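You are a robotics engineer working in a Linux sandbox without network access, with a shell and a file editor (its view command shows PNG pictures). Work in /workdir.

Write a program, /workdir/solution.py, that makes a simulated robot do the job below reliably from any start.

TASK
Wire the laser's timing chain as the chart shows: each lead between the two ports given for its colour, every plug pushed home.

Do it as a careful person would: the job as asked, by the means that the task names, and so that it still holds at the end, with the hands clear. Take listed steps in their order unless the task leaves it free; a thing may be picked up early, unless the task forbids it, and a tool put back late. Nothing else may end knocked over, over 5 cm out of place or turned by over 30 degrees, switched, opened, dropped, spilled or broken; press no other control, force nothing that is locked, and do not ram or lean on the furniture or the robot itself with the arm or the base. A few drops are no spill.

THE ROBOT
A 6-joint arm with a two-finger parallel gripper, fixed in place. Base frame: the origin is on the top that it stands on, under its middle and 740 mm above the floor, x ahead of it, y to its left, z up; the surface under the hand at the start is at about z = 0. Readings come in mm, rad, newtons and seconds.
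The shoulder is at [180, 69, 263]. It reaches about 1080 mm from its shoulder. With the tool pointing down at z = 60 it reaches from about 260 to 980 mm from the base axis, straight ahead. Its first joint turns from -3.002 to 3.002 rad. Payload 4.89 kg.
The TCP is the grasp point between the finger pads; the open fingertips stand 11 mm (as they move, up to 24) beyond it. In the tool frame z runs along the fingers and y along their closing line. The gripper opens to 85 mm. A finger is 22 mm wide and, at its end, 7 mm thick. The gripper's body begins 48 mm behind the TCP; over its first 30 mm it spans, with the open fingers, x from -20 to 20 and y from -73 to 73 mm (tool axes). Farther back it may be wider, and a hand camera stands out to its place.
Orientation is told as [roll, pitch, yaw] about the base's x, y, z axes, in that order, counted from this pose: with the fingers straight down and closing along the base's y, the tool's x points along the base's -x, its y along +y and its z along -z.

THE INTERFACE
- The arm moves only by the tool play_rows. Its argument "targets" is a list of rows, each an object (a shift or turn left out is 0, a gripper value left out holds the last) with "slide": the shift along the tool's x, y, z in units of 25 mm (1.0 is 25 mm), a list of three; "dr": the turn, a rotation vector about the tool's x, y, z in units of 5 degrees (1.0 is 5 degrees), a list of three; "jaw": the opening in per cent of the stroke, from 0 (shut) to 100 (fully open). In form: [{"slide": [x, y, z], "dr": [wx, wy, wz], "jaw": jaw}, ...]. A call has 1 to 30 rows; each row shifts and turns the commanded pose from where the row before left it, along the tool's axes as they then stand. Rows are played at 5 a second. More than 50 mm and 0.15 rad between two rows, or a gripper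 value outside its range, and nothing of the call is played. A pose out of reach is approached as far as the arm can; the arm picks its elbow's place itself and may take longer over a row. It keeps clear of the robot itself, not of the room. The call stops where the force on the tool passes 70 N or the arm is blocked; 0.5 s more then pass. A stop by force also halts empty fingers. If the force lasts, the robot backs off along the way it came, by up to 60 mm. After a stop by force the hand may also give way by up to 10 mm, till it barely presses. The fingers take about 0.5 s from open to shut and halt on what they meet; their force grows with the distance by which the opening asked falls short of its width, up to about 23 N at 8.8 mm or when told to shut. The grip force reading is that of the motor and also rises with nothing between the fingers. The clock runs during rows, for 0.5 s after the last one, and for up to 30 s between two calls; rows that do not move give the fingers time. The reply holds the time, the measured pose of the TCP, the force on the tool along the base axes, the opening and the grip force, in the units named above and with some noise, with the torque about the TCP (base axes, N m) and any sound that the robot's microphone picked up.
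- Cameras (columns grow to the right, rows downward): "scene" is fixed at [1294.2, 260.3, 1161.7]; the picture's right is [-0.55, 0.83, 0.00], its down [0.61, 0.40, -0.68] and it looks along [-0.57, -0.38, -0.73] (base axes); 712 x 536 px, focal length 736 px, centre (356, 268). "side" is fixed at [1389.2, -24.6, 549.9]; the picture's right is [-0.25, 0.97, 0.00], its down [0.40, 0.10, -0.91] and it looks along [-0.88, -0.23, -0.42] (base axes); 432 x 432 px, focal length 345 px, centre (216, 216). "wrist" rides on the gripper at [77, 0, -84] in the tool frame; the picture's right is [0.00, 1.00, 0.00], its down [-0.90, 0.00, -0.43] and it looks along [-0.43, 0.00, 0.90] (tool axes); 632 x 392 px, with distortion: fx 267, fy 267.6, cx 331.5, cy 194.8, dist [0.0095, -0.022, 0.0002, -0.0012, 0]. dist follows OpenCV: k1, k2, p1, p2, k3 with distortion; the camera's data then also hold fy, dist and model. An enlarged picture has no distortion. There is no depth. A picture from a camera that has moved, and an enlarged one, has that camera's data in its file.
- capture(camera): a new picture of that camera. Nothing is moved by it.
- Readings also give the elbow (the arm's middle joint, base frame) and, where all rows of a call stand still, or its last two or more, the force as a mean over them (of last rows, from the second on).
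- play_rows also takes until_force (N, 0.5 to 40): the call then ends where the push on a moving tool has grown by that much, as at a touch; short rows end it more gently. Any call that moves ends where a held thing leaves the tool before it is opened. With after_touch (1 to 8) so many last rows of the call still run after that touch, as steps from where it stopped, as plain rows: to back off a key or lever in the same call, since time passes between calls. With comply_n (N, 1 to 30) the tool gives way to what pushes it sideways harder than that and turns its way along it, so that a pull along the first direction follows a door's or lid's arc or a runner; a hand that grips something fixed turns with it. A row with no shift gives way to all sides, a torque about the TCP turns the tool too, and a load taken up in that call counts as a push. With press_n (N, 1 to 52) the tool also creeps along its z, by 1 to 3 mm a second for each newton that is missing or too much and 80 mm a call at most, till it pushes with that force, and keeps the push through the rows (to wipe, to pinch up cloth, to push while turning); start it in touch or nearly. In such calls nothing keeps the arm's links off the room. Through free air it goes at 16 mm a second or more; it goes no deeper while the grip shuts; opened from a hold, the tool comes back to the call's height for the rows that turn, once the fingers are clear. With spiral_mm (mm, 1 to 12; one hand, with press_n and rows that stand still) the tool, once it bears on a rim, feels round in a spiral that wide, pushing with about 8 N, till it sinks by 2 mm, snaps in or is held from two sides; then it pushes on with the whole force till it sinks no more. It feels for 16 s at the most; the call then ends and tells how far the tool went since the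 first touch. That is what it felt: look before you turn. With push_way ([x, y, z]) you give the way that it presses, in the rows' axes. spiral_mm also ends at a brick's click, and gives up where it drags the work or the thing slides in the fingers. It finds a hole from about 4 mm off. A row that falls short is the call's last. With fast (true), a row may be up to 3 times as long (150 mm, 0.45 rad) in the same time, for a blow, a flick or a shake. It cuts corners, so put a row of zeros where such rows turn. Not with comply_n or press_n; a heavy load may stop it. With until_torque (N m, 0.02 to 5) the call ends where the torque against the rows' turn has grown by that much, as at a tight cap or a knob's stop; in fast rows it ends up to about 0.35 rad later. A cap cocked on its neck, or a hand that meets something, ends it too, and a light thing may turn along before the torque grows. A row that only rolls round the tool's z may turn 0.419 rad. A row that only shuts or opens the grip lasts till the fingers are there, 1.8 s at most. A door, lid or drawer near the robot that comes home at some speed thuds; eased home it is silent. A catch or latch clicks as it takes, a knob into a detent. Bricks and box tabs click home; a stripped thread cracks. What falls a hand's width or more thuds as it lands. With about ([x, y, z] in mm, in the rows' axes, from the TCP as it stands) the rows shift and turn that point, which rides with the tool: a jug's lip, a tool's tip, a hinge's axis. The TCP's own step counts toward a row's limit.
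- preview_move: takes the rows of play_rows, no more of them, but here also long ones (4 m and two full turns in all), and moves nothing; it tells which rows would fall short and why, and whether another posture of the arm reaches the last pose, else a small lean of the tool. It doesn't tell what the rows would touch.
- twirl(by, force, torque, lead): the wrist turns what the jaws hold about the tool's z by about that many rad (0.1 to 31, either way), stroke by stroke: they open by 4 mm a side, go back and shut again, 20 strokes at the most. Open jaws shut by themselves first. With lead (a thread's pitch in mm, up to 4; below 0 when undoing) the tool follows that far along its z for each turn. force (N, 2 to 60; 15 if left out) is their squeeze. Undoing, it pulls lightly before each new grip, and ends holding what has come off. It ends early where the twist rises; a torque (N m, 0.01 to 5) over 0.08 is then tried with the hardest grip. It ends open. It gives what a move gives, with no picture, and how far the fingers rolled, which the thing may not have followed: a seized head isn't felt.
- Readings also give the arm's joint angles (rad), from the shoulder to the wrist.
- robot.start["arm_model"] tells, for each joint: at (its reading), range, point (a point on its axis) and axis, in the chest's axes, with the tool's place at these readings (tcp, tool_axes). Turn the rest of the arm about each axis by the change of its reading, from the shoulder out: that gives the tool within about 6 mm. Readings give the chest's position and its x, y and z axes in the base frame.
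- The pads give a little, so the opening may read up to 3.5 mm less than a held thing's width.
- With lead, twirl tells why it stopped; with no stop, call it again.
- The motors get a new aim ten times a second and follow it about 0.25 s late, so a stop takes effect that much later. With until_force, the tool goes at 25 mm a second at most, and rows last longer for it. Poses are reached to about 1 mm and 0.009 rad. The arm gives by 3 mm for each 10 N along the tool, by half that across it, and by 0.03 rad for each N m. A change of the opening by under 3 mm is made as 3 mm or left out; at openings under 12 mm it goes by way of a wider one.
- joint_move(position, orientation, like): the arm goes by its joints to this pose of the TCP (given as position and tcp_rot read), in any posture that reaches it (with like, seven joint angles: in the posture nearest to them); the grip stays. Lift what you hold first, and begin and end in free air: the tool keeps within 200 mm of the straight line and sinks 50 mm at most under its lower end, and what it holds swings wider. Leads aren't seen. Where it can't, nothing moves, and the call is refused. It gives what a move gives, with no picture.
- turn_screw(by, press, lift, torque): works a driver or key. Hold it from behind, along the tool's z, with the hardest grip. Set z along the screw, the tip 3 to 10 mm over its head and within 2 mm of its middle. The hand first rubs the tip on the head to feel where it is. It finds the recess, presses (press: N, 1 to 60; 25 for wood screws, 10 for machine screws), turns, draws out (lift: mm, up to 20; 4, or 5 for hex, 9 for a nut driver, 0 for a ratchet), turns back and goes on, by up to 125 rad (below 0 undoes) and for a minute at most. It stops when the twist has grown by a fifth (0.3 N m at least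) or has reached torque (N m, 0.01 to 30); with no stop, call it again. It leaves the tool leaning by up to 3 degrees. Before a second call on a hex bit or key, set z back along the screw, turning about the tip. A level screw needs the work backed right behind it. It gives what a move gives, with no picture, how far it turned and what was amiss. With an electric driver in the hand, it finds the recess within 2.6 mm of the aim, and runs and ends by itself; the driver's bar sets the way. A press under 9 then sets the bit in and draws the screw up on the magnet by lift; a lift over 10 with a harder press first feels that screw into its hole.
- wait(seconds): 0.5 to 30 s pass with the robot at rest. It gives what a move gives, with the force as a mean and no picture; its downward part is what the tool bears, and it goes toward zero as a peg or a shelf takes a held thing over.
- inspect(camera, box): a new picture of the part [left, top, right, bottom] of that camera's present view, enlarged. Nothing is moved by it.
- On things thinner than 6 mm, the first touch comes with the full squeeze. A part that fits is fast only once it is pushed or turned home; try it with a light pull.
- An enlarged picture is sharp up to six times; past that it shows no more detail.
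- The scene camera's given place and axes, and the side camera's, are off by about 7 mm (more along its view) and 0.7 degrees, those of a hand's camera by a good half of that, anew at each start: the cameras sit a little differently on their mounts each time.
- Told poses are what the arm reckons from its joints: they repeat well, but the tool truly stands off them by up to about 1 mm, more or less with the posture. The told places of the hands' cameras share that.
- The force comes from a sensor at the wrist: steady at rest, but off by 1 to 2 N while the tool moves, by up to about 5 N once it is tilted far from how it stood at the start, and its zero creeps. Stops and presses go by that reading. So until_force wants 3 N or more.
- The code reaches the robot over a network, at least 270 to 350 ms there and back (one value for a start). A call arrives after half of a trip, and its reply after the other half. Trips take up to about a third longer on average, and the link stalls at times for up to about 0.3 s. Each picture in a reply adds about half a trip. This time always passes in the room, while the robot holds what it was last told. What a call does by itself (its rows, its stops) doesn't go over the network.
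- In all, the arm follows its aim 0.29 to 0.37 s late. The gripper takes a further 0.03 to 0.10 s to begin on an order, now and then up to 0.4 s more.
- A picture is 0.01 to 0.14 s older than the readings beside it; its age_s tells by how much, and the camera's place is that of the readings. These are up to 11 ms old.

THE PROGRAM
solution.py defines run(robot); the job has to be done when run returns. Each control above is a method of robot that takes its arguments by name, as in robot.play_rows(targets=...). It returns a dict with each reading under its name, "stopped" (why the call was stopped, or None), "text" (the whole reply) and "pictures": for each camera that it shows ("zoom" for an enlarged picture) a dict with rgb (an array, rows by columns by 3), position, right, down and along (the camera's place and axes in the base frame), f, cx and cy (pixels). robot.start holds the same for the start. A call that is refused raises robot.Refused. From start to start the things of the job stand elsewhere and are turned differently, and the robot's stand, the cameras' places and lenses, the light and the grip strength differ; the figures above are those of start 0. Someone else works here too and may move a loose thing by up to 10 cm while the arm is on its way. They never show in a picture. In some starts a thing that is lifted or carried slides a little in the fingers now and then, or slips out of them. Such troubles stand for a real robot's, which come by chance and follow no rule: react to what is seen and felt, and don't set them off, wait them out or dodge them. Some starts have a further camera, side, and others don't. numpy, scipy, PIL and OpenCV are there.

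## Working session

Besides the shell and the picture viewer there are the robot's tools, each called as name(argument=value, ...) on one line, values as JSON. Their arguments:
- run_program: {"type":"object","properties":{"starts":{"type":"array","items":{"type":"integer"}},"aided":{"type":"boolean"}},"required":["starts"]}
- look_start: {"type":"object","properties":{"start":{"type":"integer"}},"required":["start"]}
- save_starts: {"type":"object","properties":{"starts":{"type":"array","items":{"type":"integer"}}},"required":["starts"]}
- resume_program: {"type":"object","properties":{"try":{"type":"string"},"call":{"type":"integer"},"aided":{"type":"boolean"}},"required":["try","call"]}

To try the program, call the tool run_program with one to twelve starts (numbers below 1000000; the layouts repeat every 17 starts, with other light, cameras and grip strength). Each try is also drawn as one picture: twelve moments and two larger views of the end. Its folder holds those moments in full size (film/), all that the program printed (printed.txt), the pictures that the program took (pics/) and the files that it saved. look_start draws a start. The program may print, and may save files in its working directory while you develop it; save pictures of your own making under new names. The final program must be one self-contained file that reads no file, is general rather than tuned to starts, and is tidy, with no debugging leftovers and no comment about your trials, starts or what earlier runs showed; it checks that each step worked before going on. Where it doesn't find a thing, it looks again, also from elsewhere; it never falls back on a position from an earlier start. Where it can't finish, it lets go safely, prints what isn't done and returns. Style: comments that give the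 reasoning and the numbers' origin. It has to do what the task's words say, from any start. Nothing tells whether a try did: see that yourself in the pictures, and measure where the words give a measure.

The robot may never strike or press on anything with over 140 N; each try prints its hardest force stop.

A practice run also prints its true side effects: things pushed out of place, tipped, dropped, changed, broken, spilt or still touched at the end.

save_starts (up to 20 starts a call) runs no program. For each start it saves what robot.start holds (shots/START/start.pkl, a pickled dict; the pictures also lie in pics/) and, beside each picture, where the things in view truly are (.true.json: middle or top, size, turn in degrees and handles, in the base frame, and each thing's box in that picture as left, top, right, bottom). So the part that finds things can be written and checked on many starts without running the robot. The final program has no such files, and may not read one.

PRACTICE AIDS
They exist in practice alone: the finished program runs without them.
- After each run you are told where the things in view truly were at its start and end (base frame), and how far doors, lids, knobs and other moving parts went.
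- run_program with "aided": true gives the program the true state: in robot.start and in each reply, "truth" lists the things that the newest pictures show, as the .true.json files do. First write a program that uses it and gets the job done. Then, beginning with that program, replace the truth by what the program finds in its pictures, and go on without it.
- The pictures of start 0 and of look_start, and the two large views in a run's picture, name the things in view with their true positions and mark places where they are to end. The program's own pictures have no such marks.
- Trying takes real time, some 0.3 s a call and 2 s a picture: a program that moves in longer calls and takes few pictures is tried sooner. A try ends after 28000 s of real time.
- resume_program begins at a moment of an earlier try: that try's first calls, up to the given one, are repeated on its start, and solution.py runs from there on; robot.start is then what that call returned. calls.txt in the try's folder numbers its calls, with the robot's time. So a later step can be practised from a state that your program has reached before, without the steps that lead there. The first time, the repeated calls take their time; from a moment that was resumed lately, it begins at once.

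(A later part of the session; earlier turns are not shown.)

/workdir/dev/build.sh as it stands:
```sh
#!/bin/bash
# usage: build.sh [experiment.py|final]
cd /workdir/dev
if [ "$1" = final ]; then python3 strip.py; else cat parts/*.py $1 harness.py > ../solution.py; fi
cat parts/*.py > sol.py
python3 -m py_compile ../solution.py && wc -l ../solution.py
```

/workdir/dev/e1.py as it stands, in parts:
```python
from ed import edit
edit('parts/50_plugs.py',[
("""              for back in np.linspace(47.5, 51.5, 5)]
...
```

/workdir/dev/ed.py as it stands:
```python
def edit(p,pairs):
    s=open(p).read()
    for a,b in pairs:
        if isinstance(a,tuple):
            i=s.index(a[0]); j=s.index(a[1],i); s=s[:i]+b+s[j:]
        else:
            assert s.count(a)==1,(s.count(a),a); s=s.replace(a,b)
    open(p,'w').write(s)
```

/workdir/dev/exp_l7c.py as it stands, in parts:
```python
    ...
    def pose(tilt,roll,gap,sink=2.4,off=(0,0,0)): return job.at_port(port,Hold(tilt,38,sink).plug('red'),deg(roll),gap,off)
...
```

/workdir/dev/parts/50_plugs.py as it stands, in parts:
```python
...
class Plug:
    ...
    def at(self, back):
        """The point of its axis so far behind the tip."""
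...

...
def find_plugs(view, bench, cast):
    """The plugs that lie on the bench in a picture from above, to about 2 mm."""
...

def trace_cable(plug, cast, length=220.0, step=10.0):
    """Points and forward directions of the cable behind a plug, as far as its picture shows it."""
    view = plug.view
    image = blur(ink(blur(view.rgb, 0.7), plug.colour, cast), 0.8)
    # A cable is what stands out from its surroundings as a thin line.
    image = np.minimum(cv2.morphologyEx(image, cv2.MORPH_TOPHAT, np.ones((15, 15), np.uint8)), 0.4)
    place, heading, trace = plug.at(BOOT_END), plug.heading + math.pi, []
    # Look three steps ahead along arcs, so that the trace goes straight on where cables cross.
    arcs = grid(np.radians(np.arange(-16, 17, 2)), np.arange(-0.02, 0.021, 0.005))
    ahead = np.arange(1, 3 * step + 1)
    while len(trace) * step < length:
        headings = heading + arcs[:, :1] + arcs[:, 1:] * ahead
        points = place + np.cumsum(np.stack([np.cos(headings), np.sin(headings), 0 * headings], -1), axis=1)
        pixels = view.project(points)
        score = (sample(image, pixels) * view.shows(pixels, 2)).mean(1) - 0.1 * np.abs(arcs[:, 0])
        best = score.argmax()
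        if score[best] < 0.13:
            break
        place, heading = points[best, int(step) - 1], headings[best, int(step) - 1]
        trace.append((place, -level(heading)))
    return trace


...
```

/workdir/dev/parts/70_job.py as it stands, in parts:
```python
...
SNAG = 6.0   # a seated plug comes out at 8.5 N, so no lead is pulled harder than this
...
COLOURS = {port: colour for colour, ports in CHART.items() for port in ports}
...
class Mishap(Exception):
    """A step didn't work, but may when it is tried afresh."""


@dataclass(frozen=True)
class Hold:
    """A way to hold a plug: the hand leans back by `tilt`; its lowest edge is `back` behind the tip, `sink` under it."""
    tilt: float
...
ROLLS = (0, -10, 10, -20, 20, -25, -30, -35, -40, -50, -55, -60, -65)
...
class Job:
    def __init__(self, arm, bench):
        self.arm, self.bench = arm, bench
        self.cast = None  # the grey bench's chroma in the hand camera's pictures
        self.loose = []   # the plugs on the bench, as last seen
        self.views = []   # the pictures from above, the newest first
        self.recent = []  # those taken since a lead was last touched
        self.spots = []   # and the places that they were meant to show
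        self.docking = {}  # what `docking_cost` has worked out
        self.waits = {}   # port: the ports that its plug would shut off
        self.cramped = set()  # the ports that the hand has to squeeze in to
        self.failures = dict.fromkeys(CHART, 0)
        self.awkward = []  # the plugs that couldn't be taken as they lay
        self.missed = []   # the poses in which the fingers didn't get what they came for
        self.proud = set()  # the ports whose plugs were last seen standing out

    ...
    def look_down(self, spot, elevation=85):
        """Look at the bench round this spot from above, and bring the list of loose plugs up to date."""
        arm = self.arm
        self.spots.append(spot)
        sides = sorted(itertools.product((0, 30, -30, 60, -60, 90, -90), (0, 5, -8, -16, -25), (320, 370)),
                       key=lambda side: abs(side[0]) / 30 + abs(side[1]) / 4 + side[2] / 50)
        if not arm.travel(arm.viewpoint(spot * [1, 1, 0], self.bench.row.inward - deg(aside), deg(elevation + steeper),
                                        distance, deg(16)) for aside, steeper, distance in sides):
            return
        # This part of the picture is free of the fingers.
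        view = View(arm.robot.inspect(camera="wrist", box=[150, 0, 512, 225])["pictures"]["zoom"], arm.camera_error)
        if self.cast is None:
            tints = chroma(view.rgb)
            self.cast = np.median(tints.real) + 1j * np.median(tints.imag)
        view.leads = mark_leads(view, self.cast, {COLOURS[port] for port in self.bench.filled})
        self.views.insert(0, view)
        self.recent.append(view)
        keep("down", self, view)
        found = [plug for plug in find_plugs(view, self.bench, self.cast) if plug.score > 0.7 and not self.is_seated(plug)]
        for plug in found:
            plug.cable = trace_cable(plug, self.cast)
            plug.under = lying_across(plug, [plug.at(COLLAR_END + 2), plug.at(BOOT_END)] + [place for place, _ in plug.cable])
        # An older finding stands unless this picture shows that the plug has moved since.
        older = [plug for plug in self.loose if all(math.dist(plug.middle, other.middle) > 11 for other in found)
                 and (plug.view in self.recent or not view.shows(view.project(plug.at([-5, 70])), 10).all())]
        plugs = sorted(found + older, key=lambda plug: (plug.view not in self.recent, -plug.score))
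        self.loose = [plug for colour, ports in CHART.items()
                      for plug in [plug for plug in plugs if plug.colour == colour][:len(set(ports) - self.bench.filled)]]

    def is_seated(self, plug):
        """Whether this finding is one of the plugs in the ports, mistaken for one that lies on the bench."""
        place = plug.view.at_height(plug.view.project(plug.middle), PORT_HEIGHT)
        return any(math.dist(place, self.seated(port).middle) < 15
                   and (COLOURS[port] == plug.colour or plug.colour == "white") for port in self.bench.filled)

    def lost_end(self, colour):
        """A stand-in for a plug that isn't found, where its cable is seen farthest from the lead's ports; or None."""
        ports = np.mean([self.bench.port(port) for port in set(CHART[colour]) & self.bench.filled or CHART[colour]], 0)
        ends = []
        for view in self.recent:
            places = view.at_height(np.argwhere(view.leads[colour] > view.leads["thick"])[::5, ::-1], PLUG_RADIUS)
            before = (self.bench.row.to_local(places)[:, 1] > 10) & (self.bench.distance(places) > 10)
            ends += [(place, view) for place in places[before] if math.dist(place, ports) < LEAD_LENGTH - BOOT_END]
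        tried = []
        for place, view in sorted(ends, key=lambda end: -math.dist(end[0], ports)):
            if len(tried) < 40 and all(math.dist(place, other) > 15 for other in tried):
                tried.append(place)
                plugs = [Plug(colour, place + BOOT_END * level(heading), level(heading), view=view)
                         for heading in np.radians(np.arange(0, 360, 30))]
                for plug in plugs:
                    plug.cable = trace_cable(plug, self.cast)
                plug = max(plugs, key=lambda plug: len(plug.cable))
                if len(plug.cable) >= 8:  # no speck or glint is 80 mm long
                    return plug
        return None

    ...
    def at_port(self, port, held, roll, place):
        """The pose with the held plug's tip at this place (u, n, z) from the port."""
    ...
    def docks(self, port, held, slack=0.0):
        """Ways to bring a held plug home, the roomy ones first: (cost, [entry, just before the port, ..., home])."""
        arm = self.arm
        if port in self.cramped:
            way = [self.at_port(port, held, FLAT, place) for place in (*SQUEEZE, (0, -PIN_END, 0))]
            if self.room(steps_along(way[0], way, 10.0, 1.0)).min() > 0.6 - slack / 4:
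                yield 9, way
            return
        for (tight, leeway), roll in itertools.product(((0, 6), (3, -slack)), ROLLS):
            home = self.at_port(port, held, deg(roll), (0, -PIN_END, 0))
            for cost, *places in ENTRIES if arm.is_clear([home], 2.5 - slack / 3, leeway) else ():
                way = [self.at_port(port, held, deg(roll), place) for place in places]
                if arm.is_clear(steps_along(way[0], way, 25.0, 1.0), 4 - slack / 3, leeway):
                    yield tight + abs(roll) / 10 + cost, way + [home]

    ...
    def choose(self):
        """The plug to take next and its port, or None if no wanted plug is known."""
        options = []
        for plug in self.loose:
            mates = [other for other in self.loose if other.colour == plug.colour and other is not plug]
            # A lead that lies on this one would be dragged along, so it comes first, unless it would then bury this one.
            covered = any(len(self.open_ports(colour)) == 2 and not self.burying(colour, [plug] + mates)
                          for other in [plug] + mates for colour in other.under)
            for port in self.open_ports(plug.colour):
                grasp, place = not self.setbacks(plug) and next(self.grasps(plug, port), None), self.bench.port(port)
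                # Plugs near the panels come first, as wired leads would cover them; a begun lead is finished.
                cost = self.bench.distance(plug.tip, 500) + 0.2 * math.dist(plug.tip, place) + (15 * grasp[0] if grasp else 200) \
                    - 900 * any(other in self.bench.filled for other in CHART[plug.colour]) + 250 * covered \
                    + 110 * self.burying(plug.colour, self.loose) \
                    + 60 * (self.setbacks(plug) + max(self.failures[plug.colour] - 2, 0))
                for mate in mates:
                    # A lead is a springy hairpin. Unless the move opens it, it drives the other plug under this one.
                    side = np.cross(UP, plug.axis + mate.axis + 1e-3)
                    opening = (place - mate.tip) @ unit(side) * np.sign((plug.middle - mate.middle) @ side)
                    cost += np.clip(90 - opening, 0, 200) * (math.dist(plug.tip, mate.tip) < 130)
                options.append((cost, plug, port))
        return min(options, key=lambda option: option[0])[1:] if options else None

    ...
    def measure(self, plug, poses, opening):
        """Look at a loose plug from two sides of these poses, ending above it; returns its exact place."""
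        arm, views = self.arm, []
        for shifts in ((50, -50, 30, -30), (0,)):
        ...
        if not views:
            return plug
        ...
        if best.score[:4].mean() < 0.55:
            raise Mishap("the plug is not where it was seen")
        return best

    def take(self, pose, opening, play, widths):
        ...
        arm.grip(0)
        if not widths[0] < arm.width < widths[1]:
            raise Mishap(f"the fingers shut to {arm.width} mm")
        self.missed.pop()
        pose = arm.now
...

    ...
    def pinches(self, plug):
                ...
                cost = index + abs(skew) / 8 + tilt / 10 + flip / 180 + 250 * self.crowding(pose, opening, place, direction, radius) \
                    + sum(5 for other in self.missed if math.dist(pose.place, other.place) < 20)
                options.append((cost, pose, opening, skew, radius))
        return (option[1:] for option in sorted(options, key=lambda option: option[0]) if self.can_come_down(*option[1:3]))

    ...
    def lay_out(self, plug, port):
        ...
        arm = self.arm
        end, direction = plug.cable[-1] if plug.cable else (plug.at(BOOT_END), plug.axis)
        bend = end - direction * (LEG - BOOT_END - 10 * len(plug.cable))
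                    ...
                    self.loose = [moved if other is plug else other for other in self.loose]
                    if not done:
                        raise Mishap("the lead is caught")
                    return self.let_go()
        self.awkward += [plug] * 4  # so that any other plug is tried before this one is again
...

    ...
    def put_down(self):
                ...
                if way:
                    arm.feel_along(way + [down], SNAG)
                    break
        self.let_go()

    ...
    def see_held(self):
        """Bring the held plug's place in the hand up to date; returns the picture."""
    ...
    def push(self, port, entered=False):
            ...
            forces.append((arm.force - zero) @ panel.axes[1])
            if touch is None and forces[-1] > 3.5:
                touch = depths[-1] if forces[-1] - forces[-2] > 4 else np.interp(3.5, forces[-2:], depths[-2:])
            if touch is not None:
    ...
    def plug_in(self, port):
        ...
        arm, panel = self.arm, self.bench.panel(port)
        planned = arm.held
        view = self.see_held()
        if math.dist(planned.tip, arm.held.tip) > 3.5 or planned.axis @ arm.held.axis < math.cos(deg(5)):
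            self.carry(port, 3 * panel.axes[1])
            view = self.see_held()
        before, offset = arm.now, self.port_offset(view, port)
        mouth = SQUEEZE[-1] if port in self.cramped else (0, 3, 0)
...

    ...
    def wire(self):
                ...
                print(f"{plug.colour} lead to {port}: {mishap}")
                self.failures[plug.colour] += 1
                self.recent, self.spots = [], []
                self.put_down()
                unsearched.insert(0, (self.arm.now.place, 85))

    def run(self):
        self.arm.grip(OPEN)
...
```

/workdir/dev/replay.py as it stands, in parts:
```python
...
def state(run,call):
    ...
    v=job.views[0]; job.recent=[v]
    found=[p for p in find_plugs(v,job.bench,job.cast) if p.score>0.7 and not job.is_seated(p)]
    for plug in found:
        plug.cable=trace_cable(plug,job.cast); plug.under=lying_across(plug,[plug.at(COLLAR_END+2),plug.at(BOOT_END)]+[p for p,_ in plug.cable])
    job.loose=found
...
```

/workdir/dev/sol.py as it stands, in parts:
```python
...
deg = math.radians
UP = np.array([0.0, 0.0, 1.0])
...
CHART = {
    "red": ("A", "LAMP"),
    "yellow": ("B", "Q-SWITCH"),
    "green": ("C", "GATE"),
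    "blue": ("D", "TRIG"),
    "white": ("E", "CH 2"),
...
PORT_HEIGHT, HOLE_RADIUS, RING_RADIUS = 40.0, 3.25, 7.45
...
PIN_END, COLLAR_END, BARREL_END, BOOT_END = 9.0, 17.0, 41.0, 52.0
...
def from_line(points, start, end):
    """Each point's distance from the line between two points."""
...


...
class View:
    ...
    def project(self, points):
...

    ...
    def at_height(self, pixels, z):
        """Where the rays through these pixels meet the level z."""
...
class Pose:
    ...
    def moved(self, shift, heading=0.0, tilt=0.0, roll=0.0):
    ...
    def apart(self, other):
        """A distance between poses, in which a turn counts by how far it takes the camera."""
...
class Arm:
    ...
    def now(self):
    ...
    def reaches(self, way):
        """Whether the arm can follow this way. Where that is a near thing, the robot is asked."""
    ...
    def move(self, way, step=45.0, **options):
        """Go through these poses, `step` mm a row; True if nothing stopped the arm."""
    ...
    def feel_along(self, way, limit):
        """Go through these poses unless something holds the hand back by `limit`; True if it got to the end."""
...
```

```bash
cd /workdir/dev; cat > e4.py <<'E'
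from ed import edit
edit('parts/50_plugs.py',[
('''def trace_cable(plug, cast, length=220.0, step=10.0):
    """Points and forward directions of the cable behind a plug, as far as its picture shows it."""
    view = plug.view
''','''def trace_cable(plug, view, cast, length=220.0, step=10.0):
    """Points and forward directions of the cable behind a plug, as far as this picture from above shows it."""
'''),
])
edit('parts/70_job.py',[
("""        self.missed = []   #""","""        self.phantoms = []  # the findings that turned out to be no plugs, such as two cables side by side
        self.missed = []   #"""),
("""        found = [plug for plug in find_plugs(view, self.bench, self.cast) if plug.score > 0.7 and not self.is_seated(plug)]
        for plug in found:
            plug.cable = trace_cable(plug, self.cast)
""","""        found = [plug for plug in find_plugs(view, self.bench, self.cast) if self.is_loose(plug)]
        for plug in found:
            plug.cable = trace_cable(plug, view, self.cast)
"""),
(("    def is_seated(self, plug):","    def lost_end"),
'''    def is_loose(self, plug):
        """Whether to take this finding for a plug on the bench. Plugs in the ports look much the same from above."""
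        place = plug.view.at_height(plug.view.project(plug.middle), PORT_HEIGHT)
        seated = any(math.dist(place, self.seated(port).middle) < 15 and plug.colour in (COLOURS[port], "white")
                     for port in self.bench.filled)
        doubted = any(other.colour == plug.colour and math.dist(other.middle, plug.middle) < 30 for other in self.phantoms)
        return not seated and plug.score > (0.87 if doubted else 0.7)

'''),
("                    plug.cable = trace_cable(plug, self.cast)\n","                    plug.cable = trace_cable(plug, view, self.cast)\n"),
("in itertools.product(((0, 6), (3, -slack)), ROLLS):","in itertools.product(((0, 6), (3, 1), (4, -slack)), ROLLS):"),
("""            raise Mishap("the plug is not where it was seen")
""","""            raise NoPlug("the plug is not where it was seen")
"""),
('''    """A step didn't work, but may when it is tried afresh."""
''','''    """A step didn't work, but may when it is tried afresh."""


class NoPlug(Mishap):
    """What was taken for a plug isn't one, or not any more."""
'''),
("""        if not widths[0] < arm.width < widths[1]:
            raise Mishap(f"the fingers shut to {arm.width} mm")
""","""        if not widths[0] < arm.width < widths[1]:
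            raise (NoPlug if 2 < arm.width <= widths[0] else Mishap)(f"the fingers shut to {arm.width} mm")
"""),
("""                self.failures[plug.colour] += 1
                self.recent, self.spots = [], []
""","""                self.failures[plug.colour] += 1
                if isinstance(mishap, NoPlug):
                    self.phantoms.append(plug)
                    self.loose = [other for other in self.loose if other is not plug]
                self.recent, self.spots = [], []
"""),
("""        options = []
        spots = [(plug.at(31.0)""","""        options = []
        # Close to its port the lead's wired end hangs in the air, where the fingers would shut on it instead.
        wired = [self.seated(port).at(np.array([0.0, 140.0])) * [1, 1, 0] for port in set(CHART[plug.colour]) & self.bench.filled]
        spots = [(plug.at(31.0)"""),
("""                    + sum(5 for other in self.missed if math.dist(pose.place, other.place) < 20)
""","""                    + sum(5 for other in self.missed if math.dist(pose.place, other.place) < 20) \\
                    + sum(10 for ends in wired if from_line(place, *ends) < 25)
"""),
("""        end, direction = plug.cable[-1] if plug.cable""","""        plug.cable = max([plug.cable] + [trace_cable(plug, view, self.cast) for view in self.recent], key=len)
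        end, direction = plug.cable[-1] if plug.cable"""),
("""                    if not done:
                        raise""","""                    if not done:
                        self.missed.append(pose)
                        raise"""),
("""                    arm.feel_along(way + [down], SNAG)
""","""                    if not arm.feel_along(way + [down], SNAG) and arm.now.apart(down) < 20:
                        arm.move([arm.now.moved(3 * UP)])  # the fingers aren't to open while they bear on something
"""),
("""            if touch is None and forces[-1] > 3.5:
""","""            if touch is None and forces[-1] <= 3.5 and len(depths) > 3 and depths[-4] - depths[-1] < 0.5:
                break  # the arm goes no farther
            if touch is None and forces[-1] > 3.5:
"""),
("""        planned = arm.held
        view = self.see_held()
        if math.dist(planned.tip, arm.held.tip) > 3.5 or planned.axis @ arm.held.axis < math.cos(deg(5)):
""","""        planned = arm.held
        view = self.see_held()
        # If the plug has shifted in the fingers, the hand may need another way in.
        if math.dist(planned.tip, arm.held.tip) > 3.5 or planned.axis @ arm.held.axis < math.cos(deg(5)) \\
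                or port not in self.cramped and not arm.reaches([self.at_port(port, arm.held, arm.now.roll, (0, -PIN_END, 0))]):
"""),
])
edit('replay.py',[("p.score>0.7 and not job.is_seated(p)","job.is_loose(p)"),("trace_cable(plug,job.cast)","trace_cable(plug,v,job.cast)")])
E
python3 e4.py; ./build.sh empty.py; python3 t43.py
```

```text
1940 ../solution.py
costs {'TRIG': 12.5, 'CH 2': 5.0, 'MONITOR': 1.0, 'CH 1': 2.0} {'CH 2': {'TRIG'}, 'CH 1': {'CH 2', 'TRIG'}}
422 [-82.  27.   6.] 7 [(-89, 59), (-94, 68), (-99, 76), (-107, 83), (-114, 89), (-122, 95), (-130, 101)]
   [-114.   90.   27.] 38 -50 2.0 15 0.136
   [-115.   97.   27.] 38 -50 2.0 30 0.133
   [-115.   97.   27.] 38 50 2.0 30 0.159
   [-122.   95.   27.] 38 50 2.0 15 0.167
   [-123.  103.   27.] 38 -50 2.0 30 0.18
   [-130.  101.   27.] 21 25 2.0 15 0.193
costs {'TRIG': 12.5, 'CH 2': 5.0, 'MONITOR': 1.0, 'CH 1': 2.0} {'CH 2': {'TRIG'}, 'CH 1': {'CH 2', 'TRIG'}}
433 [-117.   19.    6.] 13 [(-101, 48), (-98, 57), (-97, 67), (-98, 77), (-101, 87), (-104, 96), (-108, 105), (-113, 114), (-118, 123), (-123, 131), (-129, 139), (-135, 147), (-142, 155)]
   [-118.  123.   27.] 15 0 2.0 15 0.0
   [-122.  129.   27.] 15 0 2.0 30 0.0
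   [-142.  155.   25.] 15 0 2.0 0 0.0
   [-142.  155.   27.] 15 0 2.0 15 0.0
   [-124.  127.   27.] 21 25 2.0 30 0.0
   [-118.  123.   27.] 21 25 2.0 15 0.008
```

```bash
cd /workdir/dev; cat > e5.py <<'E'
from ed import edit
edit('parts/70_job.py',[
('raise NoPlug("the plug is not','raise Mishap("the plug is not'),
("NoPlug if 2 < arm.width <= widths[0] else","NoPlug if 2 < arm.width < min(widths[0], 4) else"),
("What was taken for a plug isn't one, or not any more.","The fingers found a mere cable where a plug was seen."),
("from_line(place, *ends) < 25","from_line(place, *ends) < 40"),
])
E
python3 e5.py; ./build.sh empty.py; python3 t43.py | tail -6; python3 t15.py 2>&1 | tail -20 | cut -c1-200
```

```text
1940 ../solution.py
   [-142.  155.   25.] 15 0 2.0 0 0.0
   [-142.  155.   27.] 15 0 2.0 15 0.0
   [-142.  155.   25.] 21 -25 2.0 0 0.0
   [-142.  155.   25.] 21 25 2.0 0 0.005
   [-142.  155.   25.] 21 25 2.0 0 0.005
   [-141.  154.   27.] 21 -25 2.0 15 0.0
0 costs {'TRIG': 1.0} {}
    TRIG set() [(20, 38, False, -10, 1.0), (16, 38, False, 0, 3.0), (14, 38, False, 0, 1.5), (27, 38, False, -10, 2.0), (20, 44, False, -10, 2.0), (16, 44, False, -10, 1.0)] 0.7
1 costs {'TRIG': 2.0, 'CH 2': 1.0, 'CH 1': 1.0} {}
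    TRIG set() [(20, 38, False, -10, 2.0), (16, 38, False, -10, 2.0), (14, 38, False, -10, 2.0), (27, 38, False, -20, 3.5), (20, 44, False, -10, 2.5), (16, 44, False, -10, 2.0)] 1.0
3 costs {'TRIG': 2.0, 'CH 2': 1.0, 'CH 1': 1.0} {}
    TRIG set() [(20, 38, False, -10, 2.0), (16, 38, False, -10, 2.0), (14, 38, False, -10, 2.0), (27, 38, False, -10, 2.5), (20, 44, False, -10, 2.0), (16, 44, False, -10, 2.0)] 0.9
8 costs {'TRIG': 3.0, 'CH 2': 2.0, 'CH 1': 1.0} {}
    TRIG set() [(20, 38, False, -20, 3.0), (16, 38, False, -10, 2.0), (14, 38, False, -10, 2.0), (20, 44, False, -20, 5.0), (16, 44, False, -10, 2.5), (14, 44, False, -10, 2.0)] 1.2
11 costs {'TRIG': 3.0, 'CH 2': 2.0, 'CH 1': 1.0} {}
    TRIG set() [(20, 38, False, -20, 3.0), (27, 38, False, -20, 3.5), (20, 44, False, -20, 3.0), (16, 44, False, -20, 3.0), (27, 32, False, -20, 3.0), (20, 50, False, -20, 3.0)] 1.2
2 costs {'TRIG': 13.8, 'CH 2': 5.5, 'MONITOR': 1.0, 'CH 1': 3.0} {'CH 2': {'TRIG'}}
    TRIG set() [(13, 52, False, -30, 10.0), (12, 53, False, -30, 9.0)] 4.4
4 costs {'TRIG': 12.5, 'CH 2': 6.0, 'MONITOR': 1.0, 'CH 1': 3.0} {'CH 2': {'TRIG'}, 'CH 1': {'CH 2', 'TRIG'}}
    TRIG set() [(20, 38, False, -65, 12.5), (16, 44, False, -65, 9.5), (16, 50, False, -60, 12.0), (14, 50, False, -60, 9.0), (13, 52, False, -60, 9.0), (12, 53, False, -60, 9.0)] 4.0
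```

run_program(starts=[39,55,58,70,53,361,87,89,90,92], aided=true)

```text
start 39: the program ran to its end; ended at 1014 s after 501 calls; force stops 0; side effects: none; picture: runs/036_start39/film.png
truly, at the start (base frame, mm): green lead middle [700.0, 5.0, 3.0]; green plug middle [553.0, -59.0, 7.0], turned -49.0 degrees; green plug middle [575.0, -96.0, 7.0], turned 111.0 degrees; white lead middle [300.0, -70.0, 3.0]; white plug middle [461.0, -39.0, 6.0], turned 93.0 degrees; white plug middle [456.0, -83.0, 6.0], turned 93.0 degrees; red lead middle [723.0, -288.0, 4.0]; red plug middle [592.0, -187.0, 7.0], turned -116.0 degrees; red plug middle [584.0, -222.0, 7.0], turned 105.0 degrees; orange lead middle [336.0, -149.0, 3.0]; orange plug middle [486.0, -205.0, 6.0], turned -114.0 degrees; orange plug middle [466.0, -242.0, 6.0], turned -118.0 degrees; yellow lead middle [656.0, -285.0, 3.0]; yellow plug middle [492.0, -301.0, 7.0], turned -72.0 degrees; yellow plug middle [511.0, -344.0, 7.0], turned 97.0 degrees; blue lead middle [248.0, -324.0, 3.0]
truly, at the end (base frame, mm): green lead middle [462.0, -250.0, 20.0]; green plug middle [370.0, -388.0, 40.0], turned 180.0 degrees; green plug middle [545.0, -388.0, 39.0], turned 137.0 degrees; white lead middle [287.0, -289.0, 21.0]; white plug middle [156.0, -388.0, 40.0], turned 170.0 degrees; white plug middle [455.0, -388.0, 40.0], turned 5.0 degrees; red lead middle [759.0, -313.0, 21.0]; red plug middle [818.0, -345.0, 40.0], turned 1.0 degrees; red plug middle [635.0, -388.0, 39.0], turned 174.0 degrees; orange lead middle [260.0, -240.0, 19.0]; orange plug middle [210.0, -388.0, 40.0], turned 178.0 degrees; orange plug middle [310.0, -388.0, 40.0], turned 177.0 degrees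; yellow lead middle [718.0, -293.0, 14.0]; yellow plug middle [758.0, -345.0, 40.0], turned 140.0 degrees; yellow plug middle [591.0, -388.0, 39.0], turned 147.0 degrees; blue lead middle [299.0, -307.0, 29.0]
All twelve plugs are home.
real 773 s, cpu 69 s

start 55: the program ran to its end; ended at 1689 s after 882 calls; force stops 0; side effects: none; picture: runs/036_start55/film.png
truly, at the start (base frame, mm): green lead middle [505.0, -556.0, 3.0]; green plug middle [432.0, -414.0, 7.0], turned -135.0 degrees; green plug middle [397.0, -438.0, 7.0], turned 24.0 degrees; white lead middle [198.0, -111.0, 3.0]; white plug middle [288.0, -243.0, 7.0], turned 36.0 degrees; white plug middle [250.0, -262.0, 7.0], turned -162.0 degrees; red lead middle [297.0, -598.0, 3.0]; red plug middle [241.0, -444.0, 6.0], turned 26.0 degrees; red plug middle [205.0, -471.0, 6.0], turned 26.0 degrees; orange lead middle [111.0, -240.0, 3.0]; orange plug middle [232.0, -345.0, 7.0], turned 50.0 degrees; orange plug middle [199.0, -374.0, 7.0], turned -148.0 degrees; yellow lead middle [325.0, -775.0, 3.0]; yellow plug middle [309.0, -615.0, 7.0], turned 7.0 degrees; yellow plug middle [266.0, -626.0, 7.0], turned -133.0 degrees; blue lead middle [-45.0, -316.0, 3.0]
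truly, at the end (base frame, mm): green lead middle [221.0, -433.0, 17.0]; green plug middle [58.0, -466.0, 40.0], turned 114.0 degrees; green plug middle [181.0, -589.0, 40.0], turned -19.0 degrees; white lead middle [60.0, -354.0, 17.0]; white plug middle [-94.0, -315.0, 40.0], turned -46.0 degrees; white plug middle [118.0, -525.0, 40.0], turned 134.0 degrees; red lead middle [406.0, -695.0, 16.0]; red plug middle [373.0, -780.0, 40.0], turned 137.0 degrees; red plug middle [245.0, -653.0, 40.0], turned -44.0 degrees; orange lead middle [34.0, -300.0, 23.0]; orange plug middle [15.0, -423.0, 40.0], turned -45.0 degrees; orange plug middle [-56.0, -353.0, 40.0], turned -46.0 degrees; yellow lead middle [334.0, -713.0, 9.0]; yellow plug middle [330.0, -737.0, 39.0], turned 107.0 degrees; yellow plug middle [213.0, -621.0, 40.0], turned 136.0 degrees; blue lead middle [26.0, -350.0, 23.0]
yellow lead to B: the fingers came down on something
blue lead to TRIG: the plug slipped out of the fingers
blue lead to TRIG: the fingers shut to 0.0 mm
blue lead to TRIG: the lead is caught
blue lead to TRIG: the plug doesn't go into the port
blue lead to TRIG: the port can't be reached with the plug held so
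blue lead to TRIG: the fingers shut to 12.8 mm
orange lead to MONITOR: the lead is caught
All twelve plugs are home.
real 1218 s, cpu 129 s

start 58: the program ran to its end; ended at 1190 s after 558 calls; force stops 0; side effects: none; picture: runs/036_start58/film.png
truly, at the start (base frame, mm): green lead middle [838.0, -11.0, 3.0]; green plug middle [681.0, 18.0, 7.0], turned -82.0 degrees; green plug middle [679.0, -25.0, 7.0], turned 77.0 degrees; white lead middle [245.0, -24.0, 3.0]; white plug middle [386.0, 59.0, 7.0], turned -79.0 degrees; white plug middle [396.0, 17.0, 7.0], turned 107.0 degrees; red lead middle [622.0, -248.0, 3.0]; red plug middle [468.0, -211.0, 7.0], turned 78.0 degrees; red plug middle [459.0, -253.0, 7.0], turned 34.0 degrees; orange lead middle [317.0, -2.0, 4.0]; orange plug middle [471.0, -51.0, 6.0], turned -113.0 degrees; orange plug middle [449.0, -89.0, 7.0], turned -112.0 degrees; yellow lead middle [815.0, -228.0, 3.0]; yellow plug middle [658.0, -193.0, 7.0], turned -53.0 degrees; yellow plug middle [656.0, -246.0, 7.0], turned 114.0 degrees; blue lead middle [236.0, -205.0, 3.0]
truly, at the end (base frame, mm): green lead middle [448.0, -152.0, 18.0]; green plug middle [370.0, -288.0, 40.0], turned -179.0 degrees; green plug middle [545.0, -288.0, 40.0], turned 57.0 degrees; white lead middle [295.0, -191.0, 21.0]; white plug middle [154.0, -255.0, 40.0], turned -11.0 degrees; white plug middle [455.0, -288.0, 40.0], turned 12.0 degrees; red lead middle [779.0, -240.0, 11.0]; red plug middle [815.0, -288.0, 40.0], turned 33.0 degrees; red plug middle [635.0, -288.0, 40.0], turned 2.0 degrees; orange lead middle [219.0, -179.0, 22.0]; orange plug middle [208.0, -266.0, 40.0], turned -11.0 degrees; orange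 plug middle [310.0, -288.0, 40.0], turned -1.0 degrees; yellow lead middle [741.0, -201.0, 14.0]; yellow plug middle [755.0, -288.0, 40.0], turned 135.0 degrees; yellow plug middle [590.0, -288.0, 40.0], turned 8.0 degrees; blue lead middle [305.0, -189.0, 16.0]
orange lead to MONITOR: the plug is not where it was seen
orange lead to MONITOR: the fingers shut to 2.9 mm
orange lead to CH 1: the plug is not where it was seen
All twelve plugs are home.
real 987 s, cpu 110 s

start 70: the program ran to its end; ended at 928 s after 467 calls; force stops 0; side effects: none; picture: runs/036_start70/film.png
truly, at the start (base frame, mm): green lead middle [699.0, 75.0, 3.0]; green plug middle [556.0, 2.0, 7.0], turned -45.0 degrees; green plug middle [581.0, -33.0, 7.0], turned 114.0 degrees; white lead middle [254.0, -31.0, 3.0]; white plug middle [414.0, -33.0, 7.0], turned 90.0 degrees; white plug middle [407.0, -76.0, 7.0], turned -108.0 degrees; red lead middle [648.0, -178.0, 3.0]; red plug middle [490.0, -152.0, 7.0], turned -82.0 degrees; red plug middle [489.0, -195.0, 7.0], turned 78.0 degrees; orange lead middle [167.0, -181.0, 3.0]; orange plug middle [320.0, -132.0, 7.0], turned 109.0 degrees; orange plug middle [327.0, -175.0, 7.0], turned -89.0 degrees; yellow lead middle [726.0, -287.0, 3.0]; yellow plug middle [576.0, -256.0, 7.0], turned -103.0 degrees; yellow plug middle [563.0, -297.0, 7.0], turned 69.0 degrees; blue lead middle [192.0, -314.0, 3.0]
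truly, at the end (base frame, mm): green lead middle [471.0, -248.0, 29.0]; green plug middle [320.0, -338.0, 40.0], turned 167.0 degrees; green plug middle [496.0, -338.0, 40.0], turned 168.0 degrees; white lead middle [253.0, -236.0, 13.0]; white plug middle [105.0, -338.0, 40.0], turned 0.0 degrees; white plug middle [405.0, -338.0, 40.0], turned 42.0 degrees; red lead middle [669.0, -198.0, 16.0]; red plug middle [765.0, -338.0, 39.0], turned 31.0 degrees; red plug middle [585.0, -338.0, 39.0], turned 175.0 degrees; orange lead middle [206.0, -188.0, 16.0]; orange plug middle [160.0, -338.0, 40.0], turned -1.0 degrees; orange plug middle [260.0, -338.0, 40.0], turned 2.0 degrees; yellow lead middle [635.0, -203.0, 14.0]; yellow plug middle [705.0, -338.0, 39.0], turned 54.0 degrees; yellow plug middle [540.0, -338.0, 40.0], turned 2.0 degrees; blue lead middle [249.0, -260.0, 15.0]
orange lead to MONITOR: the fingers came down on something
orange lead to MONITOR: the fingers came down on something
All twelve plugs are home.
real 727 s, cpu 83 s

start 53: the program ran to its end; ended at 828 s after 472 calls; force stops 0; side effects: none; picture: runs/036_start53/film.png
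truly, at the start (base frame, mm): green lead middle [699.0, 75.0, 3.0]; green plug middle [556.0, 2.0, 7.0], turned -45.0 degrees; green plug middle [581.0, -33.0, 7.0], turned 114.0 degrees; white lead middle [254.0, -31.0, 3.0]; white plug middle [414.0, -33.0, 7.0], turned 90.0 degrees; white plug middle [407.0, -76.0, 7.0], turned -108.0 degrees; red lead middle [648.0, -178.0, 3.0]; red plug middle [490.0, -152.0, 7.0], turned -82.0 degrees; red plug middle [489.0, -195.0, 7.0], turned 78.0 degrees; orange lead middle [167.0, -181.0, 3.0]; orange plug middle [320.0, -132.0, 7.0], turned 109.0 degrees; orange plug middle [327.0, -175.0, 7.0], turned -89.0 degrees; yellow lead middle [726.0, -287.0, 3.0]; yellow plug middle [576.0, -256.0, 7.0], turned -103.0 degrees; yellow plug middle [563.0, -297.0, 7.0], turned 69.0 degrees; blue lead middle [192.0, -314.0, 3.0]
truly, at the end (base frame, mm): green lead middle [407.0, -187.0, 14.0]; green plug middle [320.0, -338.0, 39.0], turned 109.0 degrees; green plug middle [495.0, -338.0, 40.0], turned 31.0 degrees; white lead middle [253.0, -230.0, 17.0]; white plug middle [105.0, -338.0, 40.0], turned 0.0 degrees; white plug middle [405.0, -338.0, 39.0], turned 163.0 degrees; red lead middle [670.0, -198.0, 17.0]; red plug middle [765.0, -338.0, 40.0], turned 165.0 degrees; red plug middle [585.0, -338.0, 40.0], turned 14.0 degrees; orange lead middle [200.0, -189.0, 15.0]; orange plug middle [160.0, -338.0, 39.0], turned 5.0 degrees; orange plug middle [260.0, -338.0, 40.0], turned 1.0 degrees; yellow lead middle [636.0, -204.0, 16.0]; yellow plug middle [705.0, -338.0, 40.0], turned 2.0 degrees; yellow plug middle [540.0, -338.0, 40.0], turned 1.0 degrees; blue lead middle [248.0, -259.0, 15.0]
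white lead to E: the port can't be reached with the plug held so
All twelve plugs are home.
real 654 s, cpu 70 s

start 361: the program ran to its end; ended at 963 s after 512 calls; force stops 0; side effects: none; picture: runs/036_start361/film.png
truly, at the start (base frame, mm): green lead middle [505.0, -556.0, 3.0]; green plug middle [432.0, -414.0, 7.0], turned -135.0 degrees; green plug middle [397.0, -438.0, 7.0], turned 24.0 degrees; white lead middle [198.0, -111.0, 3.0]; white plug middle [288.0, -243.0, 7.0], turned 36.0 degrees; white plug middle [250.0, -262.0, 7.0], turned -162.0 degrees; red lead middle [297.0, -598.0, 3.0]; red plug middle [241.0, -444.0, 6.0], turned 26.0 degrees; red plug middle [205.0, -471.0, 6.0], turned 26.0 degrees; orange lead middle [111.0, -240.0, 3.0]; orange plug middle [232.0, -345.0, 7.0], turned 50.0 degrees; orange plug middle [199.0, -374.0, 7.0], turned -148.0 degrees; yellow lead middle [325.0, -775.0, 3.0]; yellow plug middle [309.0, -615.0, 7.0], turned 7.0 degrees; yellow plug middle [266.0, -626.0, 7.0], turned -133.0 degrees; blue lead middle [-45.0, -316.0, 3.0]
truly, at the end (base frame, mm): green lead middle [217.0, -435.0, 20.0]; green plug middle [58.0, -465.0, 40.0], turned 130.0 degrees; green plug middle [182.0, -589.0, 39.0], turned -2.0 degrees; white lead middle [91.0, -342.0, 15.0]; white plug middle [-94.0, -314.0, 40.0], turned -45.0 degrees; white plug middle [118.0, -525.0, 39.0], turned 130.0 degrees; red lead middle [407.0, -697.0, 16.0]; red plug middle [372.0, -780.0, 40.0], turned 134.0 degrees; red plug middle [245.0, -653.0, 40.0], turned 127.0 degrees; orange lead middle [83.0, -279.0, 15.0]; orange plug middle [-55.0, -352.0, 39.0], turned -42.0 degrees; orange plug middle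 [15.0, -423.0, 40.0], turned -44.0 degrees; yellow lead middle [329.0, -714.0, 10.0]; yellow plug middle [330.0, -738.0, 40.0], turned -43.0 degrees; yellow plug middle [213.0, -621.0, 40.0], turned 136.0 degrees; blue lead middle [61.0, -360.0, 16.0]
blue lead to D: the plug slipped out of the fingers
All twelve plugs are home.
real 739 s, cpu 86 s

start 87: the program ran to its end; ended at 833 s after 458 calls; force stops 0; side effects: none; picture: runs/036_start87/film.png
truly, at the start (base frame, mm): green lead middle [699.0, 75.0, 3.0]; green plug middle [556.0, 2.0, 7.0], turned -45.0 degrees; green plug middle [581.0, -33.0, 7.0], turned 114.0 degrees; white lead middle [254.0, -31.0, 3.0]; white plug middle [414.0, -33.0, 7.0], turned 90.0 degrees; white plug middle [407.0, -76.0, 7.0], turned -108.0 degrees; red lead middle [648.0, -178.0, 3.0]; red plug middle [490.0, -152.0, 7.0], turned -82.0 degrees; red plug middle [489.0, -195.0, 7.0], turned 78.0 degrees; orange lead middle [167.0, -181.0, 3.0]; orange plug middle [320.0, -132.0, 7.0], turned 109.0 degrees; orange plug middle [327.0, -175.0, 7.0], turned -89.0 degrees; yellow lead middle [726.0, -287.0, 3.0]; yellow plug middle [576.0, -256.0, 7.0], turned -103.0 degrees; yellow plug middle [563.0, -297.0, 7.0], turned 69.0 degrees; blue lead middle [192.0, -314.0, 3.0]
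truly, at the end (base frame, mm): green lead middle [409.0, -200.0, 20.0]; green plug middle [320.0, -338.0, 41.0], turned -172.0 degrees; green plug middle [495.0, -338.0, 40.0], turned 178.0 degrees; white lead middle [254.0, -225.0, 17.0]; white plug middle [105.0, -338.0, 40.0], turned -1.0 degrees; white plug middle [405.0, -338.0, 40.0], turned 73.0 degrees; red lead middle [671.0, -198.0, 16.0]; red plug middle [765.0, -338.0, 40.0], turned 167.0 degrees; red plug middle [585.0, -338.0, 40.0], turned 133.0 degrees; orange lead middle [218.0, -189.0, 15.0]; orange plug middle [160.0, -338.0, 40.0], turned 2.0 degrees; orange plug middle [260.0, -338.0, 40.0], turned 15.0 degrees; yellow lead middle [636.0, -204.0, 16.0]; yellow plug middle [705.0, -338.0, 40.0], turned 50.0 degrees; yellow plug middle [540.0, -338.0, 40.0], turned 2.0 degrees; blue lead middle [249.0, -257.0, 17.0]
blue lead to D: the fingers came down on something
All twelve plugs are home.
real 634 s, cpu 57 s

start 89: the program ran to its end; ended at 1814 s after 1023 calls; force stops 0; side effects: none; picture: runs/036_start89/film.png
truly, at the start (base frame, mm): green lead middle [505.0, -556.0, 3.0]; green plug middle [432.0, -414.0, 7.0], turned -135.0 degrees; green plug middle [397.0, -438.0, 7.0], turned 24.0 degrees; white lead middle [198.0, -111.0, 3.0]; white plug middle [288.0, -243.0, 7.0], turned 36.0 degrees; white plug middle [250.0, -262.0, 7.0], turned -162.0 degrees; red lead middle [297.0, -598.0, 3.0]; red plug middle [241.0, -444.0, 6.0], turned 26.0 degrees; red plug middle [205.0, -471.0, 6.0], turned 26.0 degrees; orange lead middle [111.0, -240.0, 3.0]; orange plug middle [232.0, -345.0, 7.0], turned 50.0 degrees; orange plug middle [199.0, -374.0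, 7.0], turned -148.0 degrees; yellow lead middle [325.0, -775.0, 3.0]; yellow plug middle [309.0, -615.0, 7.0], turned 7.0 degrees; yellow plug middle [266.0, -626.0, 7.0], turned -133.0 degrees; blue lead middle [-45.0, -316.0, 3.0]
truly, at the end (base frame, mm): green lead middle [218.0, -435.0, 20.0]; green plug middle [58.0, -466.0, 40.0], turned 126.0 degrees; green plug middle [182.0, -589.0, 40.0], turned 83.0 degrees; white lead middle [89.0, -342.0, 15.0]; white plug middle [-94.0, -314.0, 40.0], turned -45.0 degrees; white plug middle [118.0, -525.0, 39.0], turned 130.0 degrees; red lead middle [408.0, -698.0, 16.0]; red plug middle [373.0, -780.0, 40.0], turned 127.0 degrees; red plug middle [245.0, -653.0, 40.0], turned 129.0 degrees; orange lead middle [93.0, -284.0, 20.0]; orange plug middle [15.0, -423.0, 40.0], turned -40.0 degrees; orange plug middle [-55.0, -353.0, 40.0], turned -44.0 degrees; yellow lead middle [330.0, -714.0, 10.0]; yellow plug middle [330.0, -738.0, 40.0], turned 134.0 degrees; yellow plug middle [213.0, -621.0, 40.0], turned 136.0 degrees; blue lead middle [65.0, -351.0, 24.0]
yellow lead to B: the fingers came down on something
blue lead to D: the fingers came down on something
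blue lead to TRIG: the plug doesn't go into the port
blue lead to TRIG: the plug doesn't go into the port
blue lead to TRIG: the port can't be reached with the plug held so
blue lead to TRIG: the port can't be reached with the plug held so
blue lead to TRIG: the lead is caught
blue lead to TRIG: the port can't be reached with the plug held so
blue lead to TRIG: the port can't be reached with the plug held so
All twelve plugs are home.
real 1238 s, cpu 135 s

start 90: the program ran to its end; ended at 932 s after 464 calls; force stops 0; side effects: none; picture: runs/036_start90/film.png
truly, at the start (base frame, mm): green lead middle [700.0, 5.0, 3.0]; green plug middle [553.0, -59.0, 7.0], turned -49.0 degrees; green plug middle [575.0, -96.0, 7.0], turned 111.0 degrees; white lead middle [300.0, -70.0, 3.0]; white plug middle [461.0, -39.0, 6.0], turned 93.0 degrees; white plug middle [456.0, -83.0, 6.0], turned 93.0 degrees; red lead middle [723.0, -288.0, 4.0]; red plug middle [592.0, -187.0, 7.0], turned -116.0 degrees; red plug middle [584.0, -222.0, 7.0], turned 105.0 degrees; orange lead middle [336.0, -149.0, 3.0]; orange plug middle [486.0, -205.0, 6.0], turned -114.0 degrees; orange plug middle [466.0, -242.0, 6.0], turned -118.0 degrees; yellow lead middle [656.0, -285.0, 3.0]; yellow plug middle [492.0, -301.0, 7.0], turned -72.0 degrees; yellow plug middle [511.0, -344.0, 7.0], turned 97.0 degrees; blue lead middle [248.0, -324.0, 3.0]
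truly, at the end (base frame, mm): green lead middle [460.0, -249.0, 20.0]; green plug middle [370.0, -388.0, 40.0], turned -176.0 degrees; green plug middle [545.0, -388.0, 40.0], turned 27.0 degrees; white lead middle [286.0, -291.0, 20.0]; white plug middle [155.0, -388.0, 40.0], turned 175.0 degrees; white plug middle [455.0, -388.0, 40.0], turned 9.0 degrees; red lead middle [751.0, -278.0, 15.0]; red plug middle [635.0, -388.0, 40.0], turned 175.0 degrees; red plug middle [819.0, -345.0, 40.0], turned 4.0 degrees; orange lead middle [256.0, -243.0, 15.0]; orange plug middle [210.0, -388.0, 40.0], turned 170.0 degrees; orange plug middle [310.0, -388.0, 40.0], turned 175.0 degrees; yellow lead middle [718.0, -280.0, 14.0]; yellow plug middle [758.0, -345.0, 40.0], turned 4.0 degrees; yellow plug middle [591.0, -388.0, 40.0], turned 72.0 degrees; blue lead middle [299.0, -310.0, 26.0]
blue lead to D: the plug has slid out of line in the fingers
red lead to A: the fingers came down on something
All twelve plugs are home.
real 688 s, cpu 60 s

start 92: the program ran to its end; ended at 971 s after 507 calls; force stops 0; side effects: none; picture: runs/036_start92/film.png
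truly, at the start (base frame, mm): green lead middle [838.0, -11.0, 3.0]; green plug middle [681.0, 18.0, 7.0], turned -82.0 degrees; green plug middle [679.0, -25.0, 7.0], turned 77.0 degrees; white lead middle [245.0, -24.0, 3.0]; white plug middle [386.0, 59.0, 7.0], turned -79.0 degrees; white plug middle [396.0, 17.0, 7.0], turned 107.0 degrees; red lead middle [622.0, -248.0, 3.0]; red plug middle [468.0, -211.0, 7.0], turned 78.0 degrees; red plug middle [459.0, -253.0, 7.0], turned 34.0 degrees; orange lead middle [317.0, -2.0, 4.0]; orange plug middle [471.0, -51.0, 6.0], turned -113.0 degrees; orange plug middle [449.0, -89.0, 7.0], turned -112.0 degrees; yellow lead middle [815.0, -228.0, 3.0]; yellow plug middle [658.0, -193.0, 7.0], turned -53.0 degrees; yellow plug middle [656.0, -246.0, 7.0], turned 114.0 degrees; blue lead middle [236.0, -205.0, 3.0]
truly, at the end (base frame, mm): green lead middle [469.0, -147.0, 14.0]; green plug middle [370.0, -288.0, 40.0], turned -177.0 degrees; green plug middle [545.0, -288.0, 40.0], turned 21.0 degrees; white lead middle [278.0, -177.0, 19.0]; white plug middle [154.0, -256.0, 40.0], turned -11.0 degrees; white plug middle [455.0, -288.0, 40.0], turned 6.0 degrees; red lead middle [781.0, -238.0, 12.0]; red plug middle [815.0, -288.0, 40.0], turned 0.0 degrees; red plug middle [635.0, -288.0, 40.0], turned 1.0 degrees; orange lead middle [240.0, -157.0, 15.0]; orange plug middle [310.0, -288.0, 40.0], turned 178.0 degrees; orange plug middle [208.0, -267.0, 40.0], turned -11.0 degrees; yellow lead middle [738.0, -198.0, 14.0]; yellow plug middle [755.0, -288.0, 40.0], turned 4.0 degrees; yellow plug middle [590.0, -288.0, 40.0], turned 7.0 degrees; blue lead middle [306.0, -192.0, 14.0]
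orange lead to MONITOR: the fingers shut to 0.0 mm
All twelve plugs are home.
real 777 s, cpu 78 s
```

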